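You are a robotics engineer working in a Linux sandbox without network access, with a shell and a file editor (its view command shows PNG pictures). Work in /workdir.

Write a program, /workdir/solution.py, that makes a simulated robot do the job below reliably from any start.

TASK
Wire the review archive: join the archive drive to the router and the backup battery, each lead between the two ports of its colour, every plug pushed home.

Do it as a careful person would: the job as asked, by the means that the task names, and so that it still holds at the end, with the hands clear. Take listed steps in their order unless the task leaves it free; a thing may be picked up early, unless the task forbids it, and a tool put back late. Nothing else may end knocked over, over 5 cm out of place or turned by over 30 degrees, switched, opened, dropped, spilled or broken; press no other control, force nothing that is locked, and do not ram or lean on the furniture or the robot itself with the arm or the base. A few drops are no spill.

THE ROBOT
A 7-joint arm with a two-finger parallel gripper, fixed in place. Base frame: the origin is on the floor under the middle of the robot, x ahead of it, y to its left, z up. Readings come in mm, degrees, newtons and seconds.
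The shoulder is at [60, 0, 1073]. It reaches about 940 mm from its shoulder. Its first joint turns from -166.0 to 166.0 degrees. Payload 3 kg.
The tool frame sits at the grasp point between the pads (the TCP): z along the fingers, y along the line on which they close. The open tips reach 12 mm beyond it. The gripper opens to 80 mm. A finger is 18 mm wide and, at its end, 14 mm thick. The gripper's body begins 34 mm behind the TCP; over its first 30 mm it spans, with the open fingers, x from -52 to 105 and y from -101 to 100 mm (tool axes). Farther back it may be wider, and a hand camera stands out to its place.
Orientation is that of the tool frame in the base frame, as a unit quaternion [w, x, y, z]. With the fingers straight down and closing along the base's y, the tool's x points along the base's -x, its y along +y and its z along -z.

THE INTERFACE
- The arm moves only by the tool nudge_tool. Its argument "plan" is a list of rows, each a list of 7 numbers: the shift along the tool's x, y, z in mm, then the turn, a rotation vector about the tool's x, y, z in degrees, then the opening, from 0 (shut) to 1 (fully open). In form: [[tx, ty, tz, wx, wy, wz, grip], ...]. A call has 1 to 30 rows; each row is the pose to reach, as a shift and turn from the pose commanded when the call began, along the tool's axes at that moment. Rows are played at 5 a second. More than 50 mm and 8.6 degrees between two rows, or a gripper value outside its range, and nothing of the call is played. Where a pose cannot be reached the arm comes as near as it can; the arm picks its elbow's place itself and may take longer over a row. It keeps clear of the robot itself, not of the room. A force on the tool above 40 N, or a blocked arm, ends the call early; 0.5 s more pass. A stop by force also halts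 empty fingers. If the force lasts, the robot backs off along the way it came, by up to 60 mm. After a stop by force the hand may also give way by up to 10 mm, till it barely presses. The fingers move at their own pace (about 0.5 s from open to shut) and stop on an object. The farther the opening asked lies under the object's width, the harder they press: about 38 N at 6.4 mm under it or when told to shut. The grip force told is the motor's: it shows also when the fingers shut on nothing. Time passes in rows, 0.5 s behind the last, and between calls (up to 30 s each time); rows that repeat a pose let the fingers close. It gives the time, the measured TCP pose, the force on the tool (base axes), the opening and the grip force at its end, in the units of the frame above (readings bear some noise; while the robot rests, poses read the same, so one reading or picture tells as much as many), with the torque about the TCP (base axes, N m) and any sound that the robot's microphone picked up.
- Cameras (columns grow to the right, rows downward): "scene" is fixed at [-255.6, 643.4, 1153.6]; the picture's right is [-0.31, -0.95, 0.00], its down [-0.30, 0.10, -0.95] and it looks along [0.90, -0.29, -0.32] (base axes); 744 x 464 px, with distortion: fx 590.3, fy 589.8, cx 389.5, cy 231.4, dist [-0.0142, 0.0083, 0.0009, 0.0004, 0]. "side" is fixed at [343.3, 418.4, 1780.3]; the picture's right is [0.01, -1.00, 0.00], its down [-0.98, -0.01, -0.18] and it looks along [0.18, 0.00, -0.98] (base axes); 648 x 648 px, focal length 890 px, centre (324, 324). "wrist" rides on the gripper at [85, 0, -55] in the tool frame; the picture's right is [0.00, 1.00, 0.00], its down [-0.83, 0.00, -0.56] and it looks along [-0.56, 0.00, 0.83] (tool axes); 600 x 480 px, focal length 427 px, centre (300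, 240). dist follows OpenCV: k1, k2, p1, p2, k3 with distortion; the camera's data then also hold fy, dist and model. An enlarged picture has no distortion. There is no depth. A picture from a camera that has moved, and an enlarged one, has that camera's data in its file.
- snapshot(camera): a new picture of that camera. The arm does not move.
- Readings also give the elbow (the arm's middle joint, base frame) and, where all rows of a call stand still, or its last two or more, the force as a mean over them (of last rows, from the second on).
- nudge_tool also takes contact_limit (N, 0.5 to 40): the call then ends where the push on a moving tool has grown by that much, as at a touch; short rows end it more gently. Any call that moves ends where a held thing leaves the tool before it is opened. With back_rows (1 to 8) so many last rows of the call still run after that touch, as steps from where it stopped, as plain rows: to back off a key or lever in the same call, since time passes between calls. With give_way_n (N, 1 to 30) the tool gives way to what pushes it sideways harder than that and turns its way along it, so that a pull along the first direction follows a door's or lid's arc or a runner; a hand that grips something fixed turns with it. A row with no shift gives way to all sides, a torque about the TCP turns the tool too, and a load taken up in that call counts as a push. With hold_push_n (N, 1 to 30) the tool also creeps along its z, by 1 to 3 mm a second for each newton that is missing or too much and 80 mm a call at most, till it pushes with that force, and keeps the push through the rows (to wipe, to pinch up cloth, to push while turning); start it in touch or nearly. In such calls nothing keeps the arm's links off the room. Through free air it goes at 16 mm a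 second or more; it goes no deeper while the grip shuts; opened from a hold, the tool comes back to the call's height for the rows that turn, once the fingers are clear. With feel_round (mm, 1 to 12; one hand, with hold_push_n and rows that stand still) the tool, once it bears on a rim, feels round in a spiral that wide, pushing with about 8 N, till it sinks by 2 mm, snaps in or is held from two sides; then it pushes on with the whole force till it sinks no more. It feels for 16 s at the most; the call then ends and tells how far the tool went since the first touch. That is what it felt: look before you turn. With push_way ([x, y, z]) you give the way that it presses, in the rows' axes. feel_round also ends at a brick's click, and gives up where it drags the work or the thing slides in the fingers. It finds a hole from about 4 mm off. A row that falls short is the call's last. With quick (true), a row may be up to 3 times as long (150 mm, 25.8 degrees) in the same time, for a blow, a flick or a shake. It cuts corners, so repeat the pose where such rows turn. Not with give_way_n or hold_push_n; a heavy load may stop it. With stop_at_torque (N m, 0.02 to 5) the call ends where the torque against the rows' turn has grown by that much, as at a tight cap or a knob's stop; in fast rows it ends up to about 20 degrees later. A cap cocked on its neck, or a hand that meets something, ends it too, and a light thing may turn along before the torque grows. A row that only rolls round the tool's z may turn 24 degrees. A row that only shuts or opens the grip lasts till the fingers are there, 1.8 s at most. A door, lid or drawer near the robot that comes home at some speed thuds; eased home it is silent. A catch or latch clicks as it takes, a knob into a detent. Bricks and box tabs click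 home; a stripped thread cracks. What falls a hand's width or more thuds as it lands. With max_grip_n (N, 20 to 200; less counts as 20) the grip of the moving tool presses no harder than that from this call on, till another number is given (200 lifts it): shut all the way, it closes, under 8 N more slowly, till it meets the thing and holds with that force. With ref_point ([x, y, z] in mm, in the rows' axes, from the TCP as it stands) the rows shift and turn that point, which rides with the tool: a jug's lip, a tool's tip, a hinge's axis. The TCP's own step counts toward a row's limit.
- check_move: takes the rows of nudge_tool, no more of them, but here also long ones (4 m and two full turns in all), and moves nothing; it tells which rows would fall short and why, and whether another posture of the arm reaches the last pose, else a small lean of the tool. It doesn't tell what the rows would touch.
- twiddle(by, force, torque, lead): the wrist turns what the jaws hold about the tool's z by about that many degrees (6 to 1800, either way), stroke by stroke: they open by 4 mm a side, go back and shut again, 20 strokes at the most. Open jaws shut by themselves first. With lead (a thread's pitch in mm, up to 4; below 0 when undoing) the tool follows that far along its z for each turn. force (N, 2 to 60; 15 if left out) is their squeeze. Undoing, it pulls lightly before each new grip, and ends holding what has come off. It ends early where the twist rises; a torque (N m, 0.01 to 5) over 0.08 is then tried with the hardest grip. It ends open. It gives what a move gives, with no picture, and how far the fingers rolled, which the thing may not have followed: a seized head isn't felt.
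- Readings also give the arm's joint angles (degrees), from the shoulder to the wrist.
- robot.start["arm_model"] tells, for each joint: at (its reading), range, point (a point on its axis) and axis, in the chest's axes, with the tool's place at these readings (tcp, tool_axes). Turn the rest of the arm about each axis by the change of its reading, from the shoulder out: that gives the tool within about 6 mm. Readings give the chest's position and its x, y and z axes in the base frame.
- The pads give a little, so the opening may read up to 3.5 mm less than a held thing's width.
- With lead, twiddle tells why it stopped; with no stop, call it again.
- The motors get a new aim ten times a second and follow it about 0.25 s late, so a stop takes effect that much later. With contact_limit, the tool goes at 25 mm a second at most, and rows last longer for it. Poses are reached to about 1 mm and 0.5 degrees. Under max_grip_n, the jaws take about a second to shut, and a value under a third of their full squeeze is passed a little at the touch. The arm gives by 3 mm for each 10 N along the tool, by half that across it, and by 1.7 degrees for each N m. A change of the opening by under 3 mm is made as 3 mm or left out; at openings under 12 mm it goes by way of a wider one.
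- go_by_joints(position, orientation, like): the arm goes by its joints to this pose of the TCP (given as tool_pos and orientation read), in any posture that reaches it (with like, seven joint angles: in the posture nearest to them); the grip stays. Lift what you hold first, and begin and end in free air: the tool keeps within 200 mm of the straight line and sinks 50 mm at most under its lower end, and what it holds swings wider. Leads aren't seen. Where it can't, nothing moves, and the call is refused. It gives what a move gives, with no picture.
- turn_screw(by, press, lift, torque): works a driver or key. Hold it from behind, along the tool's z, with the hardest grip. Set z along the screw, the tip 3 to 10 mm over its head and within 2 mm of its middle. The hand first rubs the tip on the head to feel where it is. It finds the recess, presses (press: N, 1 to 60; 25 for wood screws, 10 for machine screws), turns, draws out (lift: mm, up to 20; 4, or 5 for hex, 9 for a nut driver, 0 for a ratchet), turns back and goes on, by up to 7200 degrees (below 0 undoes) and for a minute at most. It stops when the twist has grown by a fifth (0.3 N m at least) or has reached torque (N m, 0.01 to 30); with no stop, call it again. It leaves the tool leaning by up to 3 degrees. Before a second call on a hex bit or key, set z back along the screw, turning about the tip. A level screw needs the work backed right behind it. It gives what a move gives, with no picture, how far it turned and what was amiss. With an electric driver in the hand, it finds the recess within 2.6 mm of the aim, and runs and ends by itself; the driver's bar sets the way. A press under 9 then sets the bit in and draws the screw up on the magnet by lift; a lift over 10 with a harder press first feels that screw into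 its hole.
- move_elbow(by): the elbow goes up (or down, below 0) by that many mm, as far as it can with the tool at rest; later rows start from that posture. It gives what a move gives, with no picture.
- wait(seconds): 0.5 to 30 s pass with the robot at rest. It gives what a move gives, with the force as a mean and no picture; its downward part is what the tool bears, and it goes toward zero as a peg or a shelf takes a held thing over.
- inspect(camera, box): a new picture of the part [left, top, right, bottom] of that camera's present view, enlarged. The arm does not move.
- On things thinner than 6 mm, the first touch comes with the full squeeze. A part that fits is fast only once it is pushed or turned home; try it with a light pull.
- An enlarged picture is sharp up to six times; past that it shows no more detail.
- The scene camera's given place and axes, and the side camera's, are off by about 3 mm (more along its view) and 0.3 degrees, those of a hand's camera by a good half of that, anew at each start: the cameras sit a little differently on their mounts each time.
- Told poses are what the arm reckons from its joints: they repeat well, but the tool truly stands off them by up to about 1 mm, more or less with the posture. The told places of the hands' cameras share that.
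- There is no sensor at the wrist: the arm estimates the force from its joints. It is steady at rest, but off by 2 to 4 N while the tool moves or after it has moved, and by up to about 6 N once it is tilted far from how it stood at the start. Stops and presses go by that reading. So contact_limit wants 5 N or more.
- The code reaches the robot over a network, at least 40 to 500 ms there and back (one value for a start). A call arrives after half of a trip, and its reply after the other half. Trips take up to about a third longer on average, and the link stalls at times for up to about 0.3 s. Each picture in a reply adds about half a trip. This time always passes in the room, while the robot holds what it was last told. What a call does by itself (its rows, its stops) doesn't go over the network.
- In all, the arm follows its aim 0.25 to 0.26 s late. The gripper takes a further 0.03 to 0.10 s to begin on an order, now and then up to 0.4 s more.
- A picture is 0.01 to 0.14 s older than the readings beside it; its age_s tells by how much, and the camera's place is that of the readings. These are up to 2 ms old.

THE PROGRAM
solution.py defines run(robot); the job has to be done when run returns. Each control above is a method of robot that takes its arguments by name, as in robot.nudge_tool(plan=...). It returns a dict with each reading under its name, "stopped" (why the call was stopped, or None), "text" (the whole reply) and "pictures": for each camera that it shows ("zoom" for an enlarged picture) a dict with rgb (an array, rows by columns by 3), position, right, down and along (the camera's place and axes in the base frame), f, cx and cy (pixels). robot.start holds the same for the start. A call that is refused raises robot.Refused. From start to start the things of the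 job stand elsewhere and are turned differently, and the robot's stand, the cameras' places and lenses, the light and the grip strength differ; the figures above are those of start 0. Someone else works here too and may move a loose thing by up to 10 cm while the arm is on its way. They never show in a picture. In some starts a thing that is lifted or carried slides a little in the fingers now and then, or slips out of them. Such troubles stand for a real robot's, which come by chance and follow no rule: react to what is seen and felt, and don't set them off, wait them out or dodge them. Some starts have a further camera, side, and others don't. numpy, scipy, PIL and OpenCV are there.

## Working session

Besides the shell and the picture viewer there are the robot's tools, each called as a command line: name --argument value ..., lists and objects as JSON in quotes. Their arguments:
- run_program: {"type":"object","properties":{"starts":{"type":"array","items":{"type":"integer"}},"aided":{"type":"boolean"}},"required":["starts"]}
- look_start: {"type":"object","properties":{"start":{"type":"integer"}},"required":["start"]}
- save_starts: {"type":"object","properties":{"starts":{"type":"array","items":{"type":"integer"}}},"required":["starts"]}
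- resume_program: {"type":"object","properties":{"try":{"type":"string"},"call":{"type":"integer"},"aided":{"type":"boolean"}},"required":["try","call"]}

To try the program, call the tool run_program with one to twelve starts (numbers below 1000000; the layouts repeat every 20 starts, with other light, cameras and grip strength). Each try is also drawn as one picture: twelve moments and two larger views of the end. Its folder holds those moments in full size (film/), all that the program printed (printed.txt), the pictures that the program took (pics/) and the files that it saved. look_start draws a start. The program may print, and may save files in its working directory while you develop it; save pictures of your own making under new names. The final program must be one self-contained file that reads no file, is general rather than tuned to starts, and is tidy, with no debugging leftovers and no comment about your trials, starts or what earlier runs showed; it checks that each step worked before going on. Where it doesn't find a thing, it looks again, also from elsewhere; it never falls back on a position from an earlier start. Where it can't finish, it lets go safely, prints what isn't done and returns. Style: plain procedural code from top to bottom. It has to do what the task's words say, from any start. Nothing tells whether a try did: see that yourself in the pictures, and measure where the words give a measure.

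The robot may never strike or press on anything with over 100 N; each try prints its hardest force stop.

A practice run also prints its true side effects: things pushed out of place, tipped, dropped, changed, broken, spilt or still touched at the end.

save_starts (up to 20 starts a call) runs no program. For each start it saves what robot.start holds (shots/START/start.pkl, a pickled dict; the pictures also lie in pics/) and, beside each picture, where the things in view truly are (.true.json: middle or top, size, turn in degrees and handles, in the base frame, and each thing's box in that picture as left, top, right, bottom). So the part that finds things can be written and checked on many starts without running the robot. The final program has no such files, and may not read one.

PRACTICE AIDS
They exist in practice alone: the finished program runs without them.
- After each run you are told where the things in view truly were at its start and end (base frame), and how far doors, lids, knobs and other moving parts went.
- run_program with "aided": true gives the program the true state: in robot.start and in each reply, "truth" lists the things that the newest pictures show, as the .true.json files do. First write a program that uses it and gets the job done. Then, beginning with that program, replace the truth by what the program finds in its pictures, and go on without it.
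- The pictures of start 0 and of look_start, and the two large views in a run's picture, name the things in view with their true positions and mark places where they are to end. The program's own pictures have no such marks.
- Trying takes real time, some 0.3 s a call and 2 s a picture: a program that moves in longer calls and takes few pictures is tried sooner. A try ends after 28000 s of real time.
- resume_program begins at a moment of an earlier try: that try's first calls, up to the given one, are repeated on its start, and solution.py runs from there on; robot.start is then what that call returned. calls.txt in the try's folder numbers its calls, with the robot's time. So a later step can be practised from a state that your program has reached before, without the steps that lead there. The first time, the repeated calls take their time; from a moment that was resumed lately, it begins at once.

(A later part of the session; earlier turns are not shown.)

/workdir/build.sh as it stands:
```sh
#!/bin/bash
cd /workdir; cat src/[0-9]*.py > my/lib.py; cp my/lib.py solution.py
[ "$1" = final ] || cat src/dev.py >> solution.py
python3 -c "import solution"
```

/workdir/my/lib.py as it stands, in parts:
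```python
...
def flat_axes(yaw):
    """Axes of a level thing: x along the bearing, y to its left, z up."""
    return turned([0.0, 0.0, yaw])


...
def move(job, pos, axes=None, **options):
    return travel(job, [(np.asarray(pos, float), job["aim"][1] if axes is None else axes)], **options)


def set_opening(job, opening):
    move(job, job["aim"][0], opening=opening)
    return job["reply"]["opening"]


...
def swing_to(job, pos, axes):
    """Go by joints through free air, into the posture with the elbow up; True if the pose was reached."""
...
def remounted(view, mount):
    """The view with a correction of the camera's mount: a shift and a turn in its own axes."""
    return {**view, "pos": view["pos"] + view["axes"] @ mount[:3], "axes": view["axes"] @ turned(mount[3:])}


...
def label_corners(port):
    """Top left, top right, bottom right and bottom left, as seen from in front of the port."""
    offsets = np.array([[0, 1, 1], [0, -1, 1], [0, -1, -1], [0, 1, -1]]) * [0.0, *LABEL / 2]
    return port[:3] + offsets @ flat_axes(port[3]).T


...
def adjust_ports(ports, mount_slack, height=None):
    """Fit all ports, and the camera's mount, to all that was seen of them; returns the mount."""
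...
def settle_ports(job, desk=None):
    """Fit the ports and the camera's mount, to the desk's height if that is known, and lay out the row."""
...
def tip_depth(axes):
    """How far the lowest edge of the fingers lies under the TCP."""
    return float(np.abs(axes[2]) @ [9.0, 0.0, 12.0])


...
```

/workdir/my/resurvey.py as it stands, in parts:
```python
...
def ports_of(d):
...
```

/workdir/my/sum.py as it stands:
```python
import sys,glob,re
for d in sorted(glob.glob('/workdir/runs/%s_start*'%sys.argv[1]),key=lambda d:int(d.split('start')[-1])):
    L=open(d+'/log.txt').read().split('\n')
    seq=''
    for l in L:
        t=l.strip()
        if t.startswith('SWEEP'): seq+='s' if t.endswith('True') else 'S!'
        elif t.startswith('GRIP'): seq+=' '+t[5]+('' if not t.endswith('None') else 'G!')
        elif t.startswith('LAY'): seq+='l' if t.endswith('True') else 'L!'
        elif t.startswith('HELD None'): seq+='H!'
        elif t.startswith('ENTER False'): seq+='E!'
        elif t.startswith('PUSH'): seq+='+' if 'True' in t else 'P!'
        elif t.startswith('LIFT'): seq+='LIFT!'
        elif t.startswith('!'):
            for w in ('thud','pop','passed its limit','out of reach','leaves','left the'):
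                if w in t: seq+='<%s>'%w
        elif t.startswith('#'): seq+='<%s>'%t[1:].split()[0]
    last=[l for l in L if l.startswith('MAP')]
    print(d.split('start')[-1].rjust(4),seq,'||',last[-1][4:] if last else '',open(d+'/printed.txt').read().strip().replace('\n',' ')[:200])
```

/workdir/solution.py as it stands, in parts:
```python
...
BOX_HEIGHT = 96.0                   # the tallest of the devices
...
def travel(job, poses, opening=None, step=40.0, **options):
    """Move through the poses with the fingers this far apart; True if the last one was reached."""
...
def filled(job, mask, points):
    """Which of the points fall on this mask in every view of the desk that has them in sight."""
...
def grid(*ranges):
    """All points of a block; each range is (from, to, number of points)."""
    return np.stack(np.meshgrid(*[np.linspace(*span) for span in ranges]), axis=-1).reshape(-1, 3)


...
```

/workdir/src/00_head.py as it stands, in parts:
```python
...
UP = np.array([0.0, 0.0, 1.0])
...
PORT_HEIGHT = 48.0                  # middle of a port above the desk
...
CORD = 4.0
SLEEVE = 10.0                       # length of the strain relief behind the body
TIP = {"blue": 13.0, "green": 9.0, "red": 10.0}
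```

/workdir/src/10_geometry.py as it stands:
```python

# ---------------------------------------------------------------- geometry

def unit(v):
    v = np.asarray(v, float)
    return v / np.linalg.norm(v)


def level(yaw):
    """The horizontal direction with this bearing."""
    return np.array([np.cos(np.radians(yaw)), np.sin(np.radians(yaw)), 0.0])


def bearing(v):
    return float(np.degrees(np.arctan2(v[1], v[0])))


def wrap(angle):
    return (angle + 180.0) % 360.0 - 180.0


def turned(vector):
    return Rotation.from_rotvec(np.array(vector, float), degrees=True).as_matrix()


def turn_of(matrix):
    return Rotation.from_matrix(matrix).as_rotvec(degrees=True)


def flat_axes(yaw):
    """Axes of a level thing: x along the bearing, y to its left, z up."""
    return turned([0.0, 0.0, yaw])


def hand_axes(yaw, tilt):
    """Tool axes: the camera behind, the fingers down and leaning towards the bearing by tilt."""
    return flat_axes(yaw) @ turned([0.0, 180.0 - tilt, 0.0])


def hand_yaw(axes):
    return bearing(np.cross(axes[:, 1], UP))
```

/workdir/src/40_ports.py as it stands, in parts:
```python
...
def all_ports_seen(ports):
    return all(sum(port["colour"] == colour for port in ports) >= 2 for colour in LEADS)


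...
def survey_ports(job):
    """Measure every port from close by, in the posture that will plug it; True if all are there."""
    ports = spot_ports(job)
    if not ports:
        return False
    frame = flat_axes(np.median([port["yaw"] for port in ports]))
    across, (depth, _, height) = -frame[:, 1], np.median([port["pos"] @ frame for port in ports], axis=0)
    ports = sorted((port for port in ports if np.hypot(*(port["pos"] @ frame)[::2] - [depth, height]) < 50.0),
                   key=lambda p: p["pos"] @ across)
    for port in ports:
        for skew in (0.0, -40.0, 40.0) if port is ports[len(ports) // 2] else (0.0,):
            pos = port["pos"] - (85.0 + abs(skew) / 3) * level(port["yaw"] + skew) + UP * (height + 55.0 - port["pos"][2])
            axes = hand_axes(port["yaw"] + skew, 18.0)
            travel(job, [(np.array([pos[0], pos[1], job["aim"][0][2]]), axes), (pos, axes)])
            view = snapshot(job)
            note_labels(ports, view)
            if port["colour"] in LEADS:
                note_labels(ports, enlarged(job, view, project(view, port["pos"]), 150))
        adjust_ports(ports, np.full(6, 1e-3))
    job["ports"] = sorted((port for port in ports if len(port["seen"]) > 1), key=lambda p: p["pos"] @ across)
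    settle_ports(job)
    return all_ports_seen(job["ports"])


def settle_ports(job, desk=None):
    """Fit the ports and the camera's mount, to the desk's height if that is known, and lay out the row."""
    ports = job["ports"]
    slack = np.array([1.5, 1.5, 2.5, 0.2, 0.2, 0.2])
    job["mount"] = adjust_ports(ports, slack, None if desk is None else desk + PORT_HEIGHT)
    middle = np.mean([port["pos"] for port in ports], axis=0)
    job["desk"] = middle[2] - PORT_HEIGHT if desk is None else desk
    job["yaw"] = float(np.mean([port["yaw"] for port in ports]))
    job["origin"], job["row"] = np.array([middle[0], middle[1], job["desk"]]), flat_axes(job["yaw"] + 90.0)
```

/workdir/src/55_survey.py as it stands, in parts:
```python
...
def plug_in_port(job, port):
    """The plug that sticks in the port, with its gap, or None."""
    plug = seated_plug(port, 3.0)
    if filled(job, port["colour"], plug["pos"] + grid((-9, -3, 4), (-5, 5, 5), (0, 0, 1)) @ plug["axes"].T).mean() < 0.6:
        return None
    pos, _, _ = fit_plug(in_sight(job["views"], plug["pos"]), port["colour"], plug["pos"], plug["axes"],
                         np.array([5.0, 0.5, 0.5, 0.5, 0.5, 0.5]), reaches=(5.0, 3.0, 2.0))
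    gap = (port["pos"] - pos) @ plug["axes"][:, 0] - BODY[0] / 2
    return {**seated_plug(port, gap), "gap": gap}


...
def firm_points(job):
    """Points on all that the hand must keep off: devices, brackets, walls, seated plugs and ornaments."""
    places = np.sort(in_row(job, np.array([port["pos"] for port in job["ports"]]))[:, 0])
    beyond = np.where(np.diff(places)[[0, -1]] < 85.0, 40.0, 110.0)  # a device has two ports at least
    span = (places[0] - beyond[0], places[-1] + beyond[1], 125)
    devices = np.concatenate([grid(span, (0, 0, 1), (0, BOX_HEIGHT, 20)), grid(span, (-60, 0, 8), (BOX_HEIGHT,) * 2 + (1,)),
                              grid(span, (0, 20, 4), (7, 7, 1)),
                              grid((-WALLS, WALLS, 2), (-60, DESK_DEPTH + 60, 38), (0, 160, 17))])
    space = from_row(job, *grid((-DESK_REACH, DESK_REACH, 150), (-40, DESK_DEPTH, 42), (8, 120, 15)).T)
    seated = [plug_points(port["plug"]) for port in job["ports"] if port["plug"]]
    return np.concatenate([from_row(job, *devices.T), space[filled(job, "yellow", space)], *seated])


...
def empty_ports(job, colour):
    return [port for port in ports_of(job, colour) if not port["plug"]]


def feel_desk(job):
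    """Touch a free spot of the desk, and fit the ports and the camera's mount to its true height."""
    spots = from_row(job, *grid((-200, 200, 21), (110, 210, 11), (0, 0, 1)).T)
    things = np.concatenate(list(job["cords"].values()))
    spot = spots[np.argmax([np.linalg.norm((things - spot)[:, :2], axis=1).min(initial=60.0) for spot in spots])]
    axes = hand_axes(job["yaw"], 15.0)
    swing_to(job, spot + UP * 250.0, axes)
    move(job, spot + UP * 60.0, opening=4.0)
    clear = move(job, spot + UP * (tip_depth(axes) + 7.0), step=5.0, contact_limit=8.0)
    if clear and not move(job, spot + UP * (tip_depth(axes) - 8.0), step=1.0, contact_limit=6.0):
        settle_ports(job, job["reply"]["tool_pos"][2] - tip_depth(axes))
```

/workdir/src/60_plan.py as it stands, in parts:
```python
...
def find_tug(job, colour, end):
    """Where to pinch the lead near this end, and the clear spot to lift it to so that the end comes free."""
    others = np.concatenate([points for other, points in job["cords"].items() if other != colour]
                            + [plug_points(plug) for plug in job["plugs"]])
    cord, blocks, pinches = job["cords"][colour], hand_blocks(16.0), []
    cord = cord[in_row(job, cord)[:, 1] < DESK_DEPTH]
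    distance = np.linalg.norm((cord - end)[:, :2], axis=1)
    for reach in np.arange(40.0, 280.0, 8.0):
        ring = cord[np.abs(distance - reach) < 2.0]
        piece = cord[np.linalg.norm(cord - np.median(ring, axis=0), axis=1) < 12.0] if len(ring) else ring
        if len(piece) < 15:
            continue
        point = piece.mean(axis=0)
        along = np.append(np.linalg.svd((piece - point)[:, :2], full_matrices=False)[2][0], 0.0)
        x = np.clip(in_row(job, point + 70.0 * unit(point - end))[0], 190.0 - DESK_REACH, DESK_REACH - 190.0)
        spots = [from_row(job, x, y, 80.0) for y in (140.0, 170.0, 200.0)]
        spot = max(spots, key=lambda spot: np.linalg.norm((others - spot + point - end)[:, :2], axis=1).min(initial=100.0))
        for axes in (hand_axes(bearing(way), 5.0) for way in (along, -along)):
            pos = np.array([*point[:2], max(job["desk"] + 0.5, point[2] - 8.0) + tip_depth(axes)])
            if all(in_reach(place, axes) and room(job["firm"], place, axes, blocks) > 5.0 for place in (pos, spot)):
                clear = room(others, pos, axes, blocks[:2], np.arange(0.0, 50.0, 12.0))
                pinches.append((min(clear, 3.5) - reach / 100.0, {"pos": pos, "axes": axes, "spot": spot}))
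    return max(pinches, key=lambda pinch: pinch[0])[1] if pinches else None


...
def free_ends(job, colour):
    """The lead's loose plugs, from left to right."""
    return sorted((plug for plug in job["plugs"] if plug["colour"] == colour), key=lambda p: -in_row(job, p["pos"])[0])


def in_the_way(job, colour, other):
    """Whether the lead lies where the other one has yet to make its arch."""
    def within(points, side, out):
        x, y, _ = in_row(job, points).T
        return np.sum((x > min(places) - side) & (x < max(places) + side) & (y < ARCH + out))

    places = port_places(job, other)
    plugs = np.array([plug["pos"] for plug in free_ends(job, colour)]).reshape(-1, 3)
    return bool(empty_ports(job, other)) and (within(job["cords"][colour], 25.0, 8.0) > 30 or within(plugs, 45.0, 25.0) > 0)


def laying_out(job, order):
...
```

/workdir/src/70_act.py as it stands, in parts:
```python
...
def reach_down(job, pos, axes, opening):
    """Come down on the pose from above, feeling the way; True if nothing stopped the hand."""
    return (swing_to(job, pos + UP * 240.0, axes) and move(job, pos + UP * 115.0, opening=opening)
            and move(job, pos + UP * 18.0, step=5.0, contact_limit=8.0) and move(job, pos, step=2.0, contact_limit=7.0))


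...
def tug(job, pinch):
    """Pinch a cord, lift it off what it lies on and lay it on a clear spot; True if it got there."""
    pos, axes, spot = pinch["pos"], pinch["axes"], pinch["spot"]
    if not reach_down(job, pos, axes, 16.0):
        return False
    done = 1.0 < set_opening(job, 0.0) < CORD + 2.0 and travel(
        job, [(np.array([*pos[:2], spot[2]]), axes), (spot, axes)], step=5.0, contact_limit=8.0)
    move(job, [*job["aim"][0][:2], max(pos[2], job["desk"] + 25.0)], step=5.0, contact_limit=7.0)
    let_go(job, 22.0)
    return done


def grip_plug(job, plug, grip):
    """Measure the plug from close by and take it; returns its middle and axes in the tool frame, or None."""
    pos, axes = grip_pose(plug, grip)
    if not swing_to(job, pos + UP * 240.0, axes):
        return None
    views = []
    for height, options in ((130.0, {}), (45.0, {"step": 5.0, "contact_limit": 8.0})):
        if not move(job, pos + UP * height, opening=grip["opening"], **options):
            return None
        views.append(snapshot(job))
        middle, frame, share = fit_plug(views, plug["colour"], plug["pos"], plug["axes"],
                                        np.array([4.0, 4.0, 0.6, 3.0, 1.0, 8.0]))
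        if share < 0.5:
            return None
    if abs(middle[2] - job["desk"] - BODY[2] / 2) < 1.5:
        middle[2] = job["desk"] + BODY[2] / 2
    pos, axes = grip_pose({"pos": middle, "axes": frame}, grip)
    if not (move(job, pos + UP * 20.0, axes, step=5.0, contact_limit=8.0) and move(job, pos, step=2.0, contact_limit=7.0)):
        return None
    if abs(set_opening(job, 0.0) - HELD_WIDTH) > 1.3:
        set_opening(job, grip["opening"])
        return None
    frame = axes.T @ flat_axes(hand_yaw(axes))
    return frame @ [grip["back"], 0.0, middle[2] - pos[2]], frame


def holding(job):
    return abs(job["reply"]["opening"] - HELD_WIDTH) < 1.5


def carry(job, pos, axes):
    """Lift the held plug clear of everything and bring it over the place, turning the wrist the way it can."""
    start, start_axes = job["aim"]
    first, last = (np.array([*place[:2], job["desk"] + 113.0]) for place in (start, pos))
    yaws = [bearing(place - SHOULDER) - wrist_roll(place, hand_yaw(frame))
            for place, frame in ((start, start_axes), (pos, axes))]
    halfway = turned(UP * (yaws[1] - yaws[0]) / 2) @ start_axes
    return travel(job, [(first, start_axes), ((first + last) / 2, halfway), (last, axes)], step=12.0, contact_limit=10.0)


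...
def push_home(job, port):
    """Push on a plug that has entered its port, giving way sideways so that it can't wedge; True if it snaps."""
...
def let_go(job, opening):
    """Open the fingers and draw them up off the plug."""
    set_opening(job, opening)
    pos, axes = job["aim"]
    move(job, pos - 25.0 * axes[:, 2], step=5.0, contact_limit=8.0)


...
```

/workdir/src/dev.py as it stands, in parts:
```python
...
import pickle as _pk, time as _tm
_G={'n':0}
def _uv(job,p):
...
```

```bash
cd /workdir && cat > my/t7.py <<'EOF'
import sys; sys.path.insert(0,'/workdir/my')
from resurvey import *
for d in sys.argv[1:]:
    ports=ports_of(d)
    job={'ports':ports}; settle_ports(job,740.0)
    def proj(view,pts,ex):
        local=(pts-view['pos'])@view['axes']; xy=local[:,:2]/local[:,2:]
        r2=(xy**2).sum(1,keepdims=True)
        k=ex[1] if view['f']<430 else 0.0
        return view['centre']+view['f']*(1+ex[0])*xy*(1+k*r2)
    def mis(v,use,raw=False):
        ex=v[6:9]*use; e=[] if raw else [v[:6]/np.array([1.5,1.5,2.5,.2,.2,.2]),v[6:9]/np.array([.05,.2,2.0])]
        for p,pl in zip(ports,v[9:].reshape(-1,4)):
            for view,q in p['seen']:
                c=label_corners(pl); 
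                er=proj(remounted(view,v[:6]),c,ex)-q
                out=(q-q.mean(0)); out/=np.linalg.norm(out,axis=1,keepdims=True)
                er=er+ex[2]*out*(view['f']/427)**0
                e.append(er.ravel()/(0.12+0.0004*view['f']))
        return np.concatenate(e)
    g=np.concatenate([job['mount'],[0,0,0]]+[[*p['pos'],p['yaw']] for p in ports])
    print(d)
    for use in ([0,0,0],[0,0,1],[1,0,1],[0,1,1],[1,1,1]):
        use=np.array(use); r=least_squares(mis,g,args=(use,),x_scale='jac')
        print('  ',use,'rms %.2f'%np.sqrt(np.mean(mis(r.x,use,True)**2)),r.x[:6],(r.x[6:9]*use*[100,100,1]),'z %.1f'%r.x[11::4].mean())
EOF
python3 my/t7.py runs/031_start2017 runs/031_start2010 runs/027_start1019 runs/024_start33 runs/024_start14 runs/027_start1000
```

```text
runs/031_start2017
   [0 0 0] rms 2.30 [-2.68 -9.15  6.93 -0.29  0.09  0.12] [-0. -0.  0.] z 775.0
   [0 0 1] rms 1.98 [-2.69 -7.15  4.67 -0.23  0.1   0.12] [0.   0.   0.62] z 777.5
   [1 0 1] rms 1.96 [-2.69 -2.42  3.16 -0.02  0.11  0.12] [-0.89  0.    0.62] z 782.5
   [0 1 1] rms 1.97 [-2.73 -5.9   4.   -0.19  0.11  0.14] [ 0.   -0.62  0.63] z 778.9
   [1 1 1] rms 1.96 [-2.71 -2.43  3.04 -0.02  0.11  0.13] [-0.78 -0.29  0.62] z 782.6
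runs/031_start2010
   [0 0 0] rms 2.30 [-1.4   1.78 -0.58 -0.02 -0.18 -0.04] [ 0. -0.  0.] z 788.2
   [0 0 1] rms 2.00 [-1.39  4.85 -3.53  0.04 -0.18 -0.04] [0.   0.   0.56] z 791.9
   [1 0 1] rms 1.98 [-1.41 -0.47 -1.17 -0.15 -0.18 -0.03] [ 0.67 -0.    0.57] z 786.0
   [0 1 1] rms 1.99 [-1.41  2.76 -2.32 -0.03 -0.18 -0.03] [-0.    0.78  0.55] z 789.6
   [1 1 1] rms 1.98 [-1.42 -0.42 -1.06 -0.15 -0.18 -0.03] [0.54 0.37 0.56] z 786.1
runs/027_start1019
   [0 0 0] rms 1.77 [ 1.04  2.63 -2.    0.07 -0.66  0.18] [0. 0. 0.] z 788.1
   [0 0 1] rms 1.59 [ 1.05  4.26 -3.64  0.1  -0.66  0.18] [0.   0.   0.38] z 790.1
   [1 0 1] rms 1.59 [ 1.06  2.36 -2.75  0.03 -0.66  0.18] [0.21 0.   0.38] z 788.0
   [0 1 1] rms 1.58 [ 1.06  2.75 -2.81  0.05 -0.66  0.18] [0.   0.64 0.37] z 788.5
   [1 1 1] rms 1.58 [ 1.06  2.54 -2.72  0.04 -0.66  0.18] [0.03 0.62 0.37] z 788.2
runs/024_start33
   [0 0 0] rms 2.46 [ 0.41 -6.34  7.89 -0.28  0.17 -0.  ] [ 0. -0. -0.] z 780.4
   [0 0 1] rms 2.21 [ 0.4  -4.51  5.96 -0.25  0.17 -0.  ] [-0.   -0.    0.54] z 782.7
   [1 0 1] rms 2.20 [ 0.4   0.47  3.34 -0.1   0.17 -0.  ] [-0.46  0.    0.54] z 788.4
   [0 1 1] rms 2.21 [ 0.4  -2.97  4.99 -0.21  0.17 -0.  ] [-0.   -0.36  0.55] z 784.5
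   [1 1 1] rms 2.20 [ 0.4   0.45  3.33 -0.1   0.17  0.  ] [-0.44 -0.06  0.54] z 788.4
runs/024_start14
   [0 0 0] rms 2.40 [ 1.52 -3.15  1.02 -0.19  0.23 -0.12] [ 0. -0. -0.] z 784.0
   [0 0 1] rms 2.07 [ 1.54 -1.21 -0.99 -0.16  0.22 -0.12] [-0.  -0.   0.6] z 786.4
   [1 0 1] rms 2.06 [ 1.57  0.95 -2.19 -0.1   0.22 -0.12] [-0.19  0.    0.6 ] z 788.9
   [0 1 1] rms 2.06 [ 1.55 -0.34 -1.44 -0.14  0.22 -0.12] [ 0.   -0.36  0.6 ] z 787.4
   [1 1 1] rms 2.06 [ 1.56  0.84 -2.1  -0.11  0.21 -0.12] [-0.11 -0.3   0.6 ] z 788.8
runs/027_start1000
   [0 0 0] rms 2.14 [ 0.33 -2.91  3.74 -0.05 -0.15 -0.23] [0. 0. 0.] z 784.8
   [0 0 1] rms 1.99 [ 0.34 -1.51  2.32 -0.01 -0.15 -0.23] [-0.   -0.    0.38] z 786.5
   [1 0 1] rms 1.99 [ 0.36  1.    1.11  0.07 -0.16 -0.23] [-0.28  0.    0.38] z 789.3
   [0 1 1] rms 1.99 [ 0.35 -1.14  2.12 -0.   -0.15 -0.23] [ 0.   -0.14  0.38] z 786.9
   [1 1 1] rms 1.99 [ 0.36  1.01  1.11  0.07 -0.16 -0.23] [-0.27 -0.02  0.38] z 789.3
```

```bash
cd /workdir && cat > my/t8.py <<'EOF'
import sys; sys.path.insert(0,'/workdir/my')
from resurvey import *
from multiprocessing import Pool
def f(d):
    ports=ports_of(d)
    adjust_ports(ports,np.full(6,1e-3)); z0=np.mean([p['pos'][2] for p in ports])-48
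    return d,z0
with Pool(4) as P:
    for d,z in P.map(f,sys.argv[1:]): print(d,'%.1f'%z)
EOF
nproc; python3 my/t8.py runs/024_* runs/027_* runs/031_*
```

```text
2
runs/024_start14 738.8
runs/024_start16 739.9
runs/024_start20 737.5
runs/024_start21 740.3
runs/024_start22 738.5
runs/024_start24 739.8
runs/024_start25 740.2
runs/024_start26 740.3
runs/024_start27 736.4
runs/024_start28 742.0
runs/024_start29 741.9
runs/024_start33 740.9
runs/027_start1000 741.0
runs/027_start1001 739.8
runs/027_start1003 743.3
runs/027_start1005 741.7
runs/027_start1008 740.8
runs/027_start1013 738.2
runs/027_start1016 741.7
runs/027_start1019 737.3
runs/031_start2002 740.0
runs/031_start2006 741.1
runs/031_start2007 742.1
runs/031_start2009 739.8
runs/031_start2010 738.2
runs/031_start2012 738.5
runs/031_start2015 740.4
runs/031_start2017 737.6
```

```bash
cd /workdir && python3 - <<'EOF'
import re
def sub(f,a,b):
    s=open(f).read(); assert s.count(a)==1,(f,a,s.count(a)); open(f,'w').write(s.replace(a,b))
sub('src/40_ports.py','''    settle_ports(job)
    return all_ports_seen(job["ports"])


def settle_ports(job, desk=None):
    """Fit the ports and the camera's mount, to the desk's height if that is known, and lay out the row."""
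    ports = job["ports"]
    slack = np.array([1.5, 1.5, 2.5, 0.2, 0.2, 0.2])
    job["mount"] = adjust_ports(ports, slack, None if desk is None else desk + PORT_HEIGHT)
    middle = np.mean([port["pos"] for port in ports], axis=0)
    job["desk"] = middle[2] - PORT_HEIGHT if desk is None else desk
    job["yaw"] = float(np.mean([port["yaw"] for port in ports]))
    job["origin"], job["row"] = np.array([middle[0], middle[1], job["desk"]]), flat_axes(job["yaw"] + 90.0)
''','''    if not all_ports_seen(job["ports"]):
        return False
    settle_ports(job, np.median([port["pos"][2] for port in job["ports"]]) - PORT_HEIGHT)
    return True


def settle_ports(job, desk):
    """Fit the ports and the camera's mount to a desk of this height, and lay out the row."""
    ports = job["ports"]
    job["mount"] = adjust_ports(ports, MOUNT_SLACK, desk + PORT_HEIGHT)
    middle = np.mean([port["pos"] for port in ports], axis=0)
    job["desk"], job["yaw"] = desk, float(np.mean([port["yaw"] for port in ports]))
    job["origin"], job["row"] = np.array([middle[0], middle[1], desk]), flat_axes(job["yaw"] + 90.0)
''')
sub('src/00_head.py','''ROLLS = ''','''MOUNT_SLACK = np.array([1.5, 1.5, 2.5, 0.2, 0.2, 0.2])  # how far it may sit off, along and about its axes
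ROLLS = ''')
sub('src/55_survey.py','''    swing_to(job, spot + UP * 250.0, axes)
    move(job, spot + UP * 60.0, opening=4.0)
    clear = move(job, spot + UP * (tip_depth(axes) + 7.0), step=5.0, contact_limit=8.0)
    if clear and not move(job, spot + UP * (tip_depth(axes) - 8.0), step=1.0, contact_limit=6.0):
        settle_ports(job, job["reply"]["tool_pos"][2] - tip_depth(axes))
''','''    reach_down(job, spot + UP * (tip_depth(axes) + 10.0), axes, 4.0)
    touches = []
    while len(touches) < 4 and not move(job, spot + UP * (tip_depth(axes) - 15.0), step=1.0, contact_limit=6.0):
        touches.append(job["reply"]["tool_pos"][2] - tip_depth(axes))
        move(job, job["aim"][0] + UP * 5.0)
        if len(touches) > 1 and abs(touches[-1] - touches[-2]) < 0.7:
            settle_ports(job, np.mean(touches[-2:]))
            return True
    return False
''')
sub('src/55_survey.py','''"""Touch a free spot of the desk, and fit the ports and the camera's mount to its true height."""''','''"""Touch a free spot of the desk until two touches agree, and fit the ports to its true height."""''')
sub('src/70_act.py','''    set_opening(job, 0.0)
    done = holding(job) and push_home(job, port)
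    let_go(job, 32.0)
    return done
''','''    set_opening(job, 0.0)
    if holding(job):
        push_home(job, port)
    let_go(job, 32.0)
    port["home"] = "snap" in job["sounds"]
    return port["home"]
''')
EOF
for n in 024 027 031; do python3 my/sum.py $n | cut -c1-210; done
```

```text
  14  rls gl bl b+ b+ g+<ODD> g+ r+ r+ || 12 t=615  | in: b-1.5 b0.7 g0.2 r0.1 g-3.6 r-3.8 
  16  rl rls blss b+ b+ g+<ODD>s g+ r+ r+ || 15 t=855  | in: b0.2 b0.8 g0.1 r-0.1 g0.3 r0.2 
  20  rls bls b+ b+ g+<ODD> g+ r+ r+ || 12 t=610  | in: b0.9 b0.6 g1.2 r1.7 g2.7 r1.7 
  21 s gls bl b+ b+ g+ g+ r+ r+<ODD> || 12 t=688  | in: b-0.4 b-0.4 g0.2 r0.4 g1.0 r1.9 
  22  gl<ODD>s<ODD> bl gl b+ b+ g+<ODD> g+ r+ r+ || 12 t=711  | in: b2.6 b1.1 g1.3 r0.8 g1.5 r0.6 
  24  rl gl<ODD>s<ODD> bl<ODD> gl<ODD> bl<ODD> gl bl b+ b+ g+ g+ r+ r+ || 16 t=846  | in: b2.0 b1.8 g2.2 r2.4 g1.6 r0.9 
  25  rl gl bl b+ b+ g+ g+<ODD> r+<ODD> r+ || 11 t=742  | in: b0.9 b0.8 g0.7 r1.8 g0.9 r0.9 
  26  rls gls blss b+ g+ g+ r+ b+ r+ || 15 t=822  | in: b-1.3 b1.6 g0.9 r1.2 g-2.1 r0.7 
  27  rl gls bl b+ b+ g+ g+ r+ r+ || 12 t=704  | in: b-1.9 b2.0 g2.1 r1.0 g-1.9 r1.1 
  28  rl gls bl b+ b+ g+ gP!P!P!lLIFT! || 9 t=490 g(287,164,6)-80 r(312,218,6)-92 r(-67,211,6)87 | in: b2.5 b1.4 g0.8 Not done: 1 of the green ports have no plug. Not done: 2 of the red ports have no plug.
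  29 s rl rl bl b+ b+ g+ g+ r+ r+ || 12 t=656  | in: b0.9 b2.4 g1.2 r1.8 g0.8 r1.4 
  33 s rl rls bls b+ b+ g+ g+ r+ r+ || 14 t=785  | in: b-1.2 b2.5 g0.4 r1.6 g0.1 r-0.0 
1000 s bls bl rl rls gl<SCRAMBLED><ODD> gl rl bl rl b+ b+ g+ rl g+ r+ r+ || 22 t=1019  | in: b0.6 b0.4 g0.1 r-0.1 g0.3 r-0.6 
1001  rl rls gl gls bls bl<SCRAMBLED><ODD><ODD> rl<ODD><ODD> bl gl b+ b+ g+ g+ r+ r+ || 20 t=1055  | in: b-3.2 b0.9 g0.9 r0.0 g0.8 r-0.2 
1003 sss gls gls bl rl rl<SCRAMBLED><ODD> rl rl gl<ODD> bl b+ b+ g+ g+ r+ r+ || 23 t=1025  | in: b-3.3 b1.1 g1.3 r0.5 g-0.1 r1.3 
1005 s bl bl gl<ODD> gl<ODD><ODD><ODD><SCRAMBLED><ODD><ODD> gl rl<ODD> bl<ODD> b+<ODD> g+ g+ r+ b+ r+ || 18 t=821  | in: b-1.9 b0.6 g0.4 r0.7 g0.5 r1.2 
1008 s bls bl rl rl gl<SCRAMBLED> rl rl gl bl b+ b+ g+ g+ r+ r+ || 20 t=939  | in: b-0.1 b1.2 g0.6 r0.8 g1.4 r-0.1 
1013  rl rl gl<ODD>s<ODD> gls bls bl<SCRAMBLED> rl<ODD> rl<ODD> gl bl rl b+ b+ g+ g+ r+ rl<ODD><ODD><ODD><ODD> || 26 t=1168 r(-77,147,6)108 | in: b-3.5 b0.7 g1.8 g0.3 r1.1 Not done: the red lead is not pushed h
1016 ss bls bl rls gl<SCRAMBLED> rl bls<ODD><TUG>sss b+ b+<TUG>s g+ r+ || 34 t=1188 g(-20,135,6)50 r(-42,143,6)66 | in: b-2.3 b1.1 g0.0 r-0.8 Not done: the green lead is not pushed home in both of its ports. No
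1019 s bls bl gl gl rl<ODD><ODD><ODD> rl<SCRAMBLED><ODD><ODD><ODD> rl gl bl rl b+ b+ g+ g+ r+ r+ || 20 t=1170  | in: b-3.3 b-3.3 g1.7 r1.2 g-0.5 r-2.3 
2002  g<thud><DROP>l gl<ODD>s<ODD> bl gls b+ b+ g<thud><DROP>H!ls g+ g+ r+ r<DROP>H!l r+ || 17 t=824  | in: b0.1 b1.0 g1.0 r0.8 g1.6 r0.6 
2006  r<thud><DROP>l rls g<thud><DROP>ls b<thud><DROP>lss bls b+ b+ g+ g+ r+ r+ || 18 t=803  | in: b0.8 b0.3 g1.1 r-0.4 g-0.5 r-1.6 
2007  rl gls b<thud><DROP>ls b+ b+ g<thud><DROP>H!l g+ g+ r<thud><DROP>H!lss r+ r+ || 17 t=796  | in: b1.4 b0.2 g0.5 r-0.1 g-2.1 r1.0 
2009 s rl rl bl b+ b+ g+ g+ r<thud><DROP>H!lsss r<thud><DROP>H!ls r<thud><DROP>H!lss r+ r+ || 21 t=1106  | in: b-0.8 b1.8 g1.4 r2.5 g1.5 r1.7 
2010  r<thud><DROP>l rl rls g<thud><DROP>l g<thud><DROP>l gl<ODD><ODD>s<ODD><ODD> b+<ODD> g+ g+ b+ r+ r+ || 16 t=764  | in: b-1.5 b1.7 g1.6 r2.0 g-1.7 r1.8 
2012  r<thud><DROP>l rls g<thud><DROP>ls bls b+ b+ g<thud><DROP>H!l g+ g+ r+ r+ || 16 t=774  | in: b-1.0 b1.5 g0.0 r0.5 g0.8 r-0.2 
2015  r<thud><DROP>l rls gls bls b+ b+ g<thud><DROP>H!l g+ r+ g<thud><DROP>H!l g+ r+ || 17 t=802  | in: b-2.8 b0.6 g0.2 r0.6 g0.4 r0.8 
2017 <ODD><ODD><ODD><ODD><ODD><ODD><passed its limit><ODD><ODD><ODD><ODD><ODD><ODD> rG!<ODD><ODD><ODD><ODD><ODD><ODD> rG!<ODD><ODD><ODD><ODD><ODD><ODD> rG!<ODD><ODD><ODD><ODD><ODD><ODD> gG!<ODD><ODD><ODD><ODD><
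```

```bash
cd /workdir && python3 - <<'EOF'
def sub(f,a,b):
    s=open(f).read(); assert s.count(a)==1,(f,a,s.count(a)); open(f,'w').write(s.replace(a,b))
sub('src/55_survey.py','''            settle_ports(job, np.mean(touches[-2:]))
            return True
    return False
''','''            settle_ports(job, np.mean(touches[-2:]))
            return
''')
sub('src/00_head.py','''SLEEVE = 10.0                       # length of the strain relief behind the body
''','')
sub('src/dev.py',"_G={'n':0}","_G={'n':0};SLEEVE=10.0")
EOF
./build.sh final; python3 -m pyflakes solution.py 2>&1 | head; awk 'length>120{print FILENAME": "FNR": "length}' solution.py; python3 - <<'EOF'
import ast,re
s=open('/workdir/solution.py').read(); t=ast.parse(s)
names=[n.name for n in t.body if isinstance(n,ast.FunctionDef)]+[n.targets[0].id for n in t.body if isinstance(n,ast.Assign)]
for n in names:
    c=len(re.findall(r'\b'+n+r'\b',s))
    if c<2: print('unused',n)
print(len(s.split('\n')))
EOF
grep -n -B3 -A2 '^# -----' solution.py | head -80
```

```text
python3.13: No module named pyflakes
solution.py: 375: 122
solution.py: 566: 121
solution.py: 584: 124
solution.py: 766: 123
solution.py: 802: 124
solution.py: 897: 123
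solution.py: 917: 121
unused run
1136
38-TIP = {"blue": 13.0, "green": 9.0, "red": 10.0}
39-
40-
41:# ---------------------------------------------------------------- geometry
42-
43-def unit(v):
--
80-    return bearing(np.cross(axes[:, 1], UP))
81-
82-
83:# ---------------------------------------------------------------- moving
84-
85-def measured_pose(reply):
--
166-    return take_reading(job, reply) and (roll == wanted or move(job, pos, axes))
167-
168-
169:# ---------------------------------------------------------------- cameras
170-
171-def as_view(picture):
--
245-    return weight @ steps[1:-1] / weight.sum(axis=1), steepest[:, 0]
246-
247-
248:# ---------------------------------------------------------------- finding the ports
249-
250-def sharp_corners(image, quad):
--
396-    job["origin"], job["row"] = np.array([middle[0], middle[1], desk]), flat_axes(job["yaw"] + 90.0)
397-
398-
399:# ---------------------------------------------------------------- mapping the desk
400-# Row coordinates: x to the left along the devices, y out from their fronts, z up from the desk.
401-
--
464-    return sum(weight * filled(job, colour, pos + points @ axes.T).mean() for weight, points in parts)
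465-
466-
467:# ---------------------------------------------------------------- measuring a plug
468-
469-def outline_points(view, pos, axes):
--
519-    return *posed(values), min(shares)
520-
521-
522:# ---------------------------------------------------------------- the state of the desk
523-
524-def cord_points(job):
--
643-            return
644-
645-
646:# ---------------------------------------------------------------- choosing what to do
647-
648-def tip_depth(axes):
--
832-                                               for plug in plugs))
833-
834-
835:# ---------------------------------------------------------------- handling the plugs
836-
837-def lift_off(job):
--
1057-    return port["home"]
1058-
1059-
1060:# ---------------------------------------------------------------- the job
1061-
1062-def may_try(job, action, colour):
```

```bash
cd /workdir && python3 - <<'EOF'
def sub(f,a,b):
    s=open(f).read(); assert s.count(a)==1,(f,a,s.count(a)); open(f,'w').write(s.replace(a,b))
sub('src/40_ports.py','''            pos = port["pos"] - (85.0 + abs(skew) / 3) * level(port["yaw"] + skew) + UP * (height + 55.0 - port["pos"][2])
            axes = hand_axes(port["yaw"] + skew, 18.0)
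''','''            pos = port["pos"] - (85.0 + abs(aside) / 3) * level(port["yaw"] + aside)
            pos[2], axes = height + 55.0, hand_axes(port["yaw"] + aside, 18.0)
''')
sub('src/40_ports.py','''        for skew in (0.0''','''        for aside in (0.0''')
sub('src/55_survey.py','''    if filled(job, port["colour"], plug["pos"] + grid((-9, -3, 4), (-5, 5, 5), (0, 0, 1)) @ plug["axes"].T).mean() < 0.6:
''','''    rear = plug["pos"] + grid((-9, -3, 4), (-5, 5, 5), (0, 0, 1)) @ plug["axes"].T
    if filled(job, port["colour"], rear).mean() < 0.6:
''')
sub('src/55_survey.py','''    devices = np.concatenate([grid(span, (0, 0, 1), (0, BOX_HEIGHT, 20)), grid(span, (-60, 0, 8), (BOX_HEIGHT,) * 2 + (1,)),
                              grid(span, (0, 20, 4), (7, 7, 1)),
''','''    devices = np.concatenate([grid(span, (0, 0, 1), (0, BOX_HEIGHT, 20)),
                              grid(span, (-60, 0, 8), (BOX_HEIGHT, BOX_HEIGHT, 1)),
                              grid(span, (0, 20, 4), (7, 7, 1)),
''')
sub('src/60_plan.py','''        spot = max(spots, key=lambda spot: np.linalg.norm((others - spot + point - end)[:, :2], axis=1).min(initial=100.0))
''','''        spot = max(spots, key=lambda spot: elbow_room(others, spot + end - point, 100.0))
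''')
sub('src/55_survey.py','''    spot = spots[np.argmax([np.linalg.norm((things - spot)[:, :2], axis=1).min(initial=60.0) for spot in spots])]
''','''    spot = max(spots, key=lambda spot: elbow_room(things, spot, 60.0))
''')
sub('src/10_geometry.py','''def turned(vector):''','''def elbow_room(points, spot, enough):
    """How far the nearest of the points lies from the spot, seen from above."""
    return np.linalg.norm((points - spot)[:, :2], axis=1).min(initial=enough)


def turned(vector):''')
sub('src/60_plan.py','''    plugs = np.array([plug["pos"] for plug in free_ends(job, colour)]).reshape(-1, 3)
    return bool(empty_ports(job, other)) and (within(job["cords"][colour], 25.0, 8.0) > 30 or within(plugs, 45.0, 25.0) > 0)
''','''    plugs = np.array([plug["pos"] for plug in free_ends(job, colour)]).reshape(-1, 3)
    there = within(job["cords"][colour], 25.0, 8.0) > 30 or within(plugs, 45.0, 25.0) > 0
    return there and bool(empty_ports(job, other))
''')
sub('src/70_act.py','''    if not (move(job, pos + UP * 20.0, axes, step=5.0, contact_limit=8.0) and move(job, pos, step=2.0, contact_limit=7.0)):
''','''    if not (move(job, pos + UP * 20.0, axes, step=5.0, contact_limit=8.0)
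            and move(job, pos, step=2.0, contact_limit=7.0)):
''')
sub('src/70_act.py','''    return travel(job, [(first, start_axes), ((first + last) / 2, halfway), (last, axes)], step=12.0, contact_limit=10.0)
''','''    poses = [(first, start_axes), ((first + last) / 2, halfway), (last, axes)]
    return travel(job, poses, step=12.0, contact_limit=10.0)
''')
EOF
sed -i 's/elbow_room/free_radius/g' src/*.py
./build.sh final; awk 'length>120{print FILENAME": "FNR": "length}' solution.py; ./build.sh; df -h /workdir | tail -1; du -sh runs
```

```text
/dev/vda        252G  5.6G   76G   7% /
4.1G	runs
```

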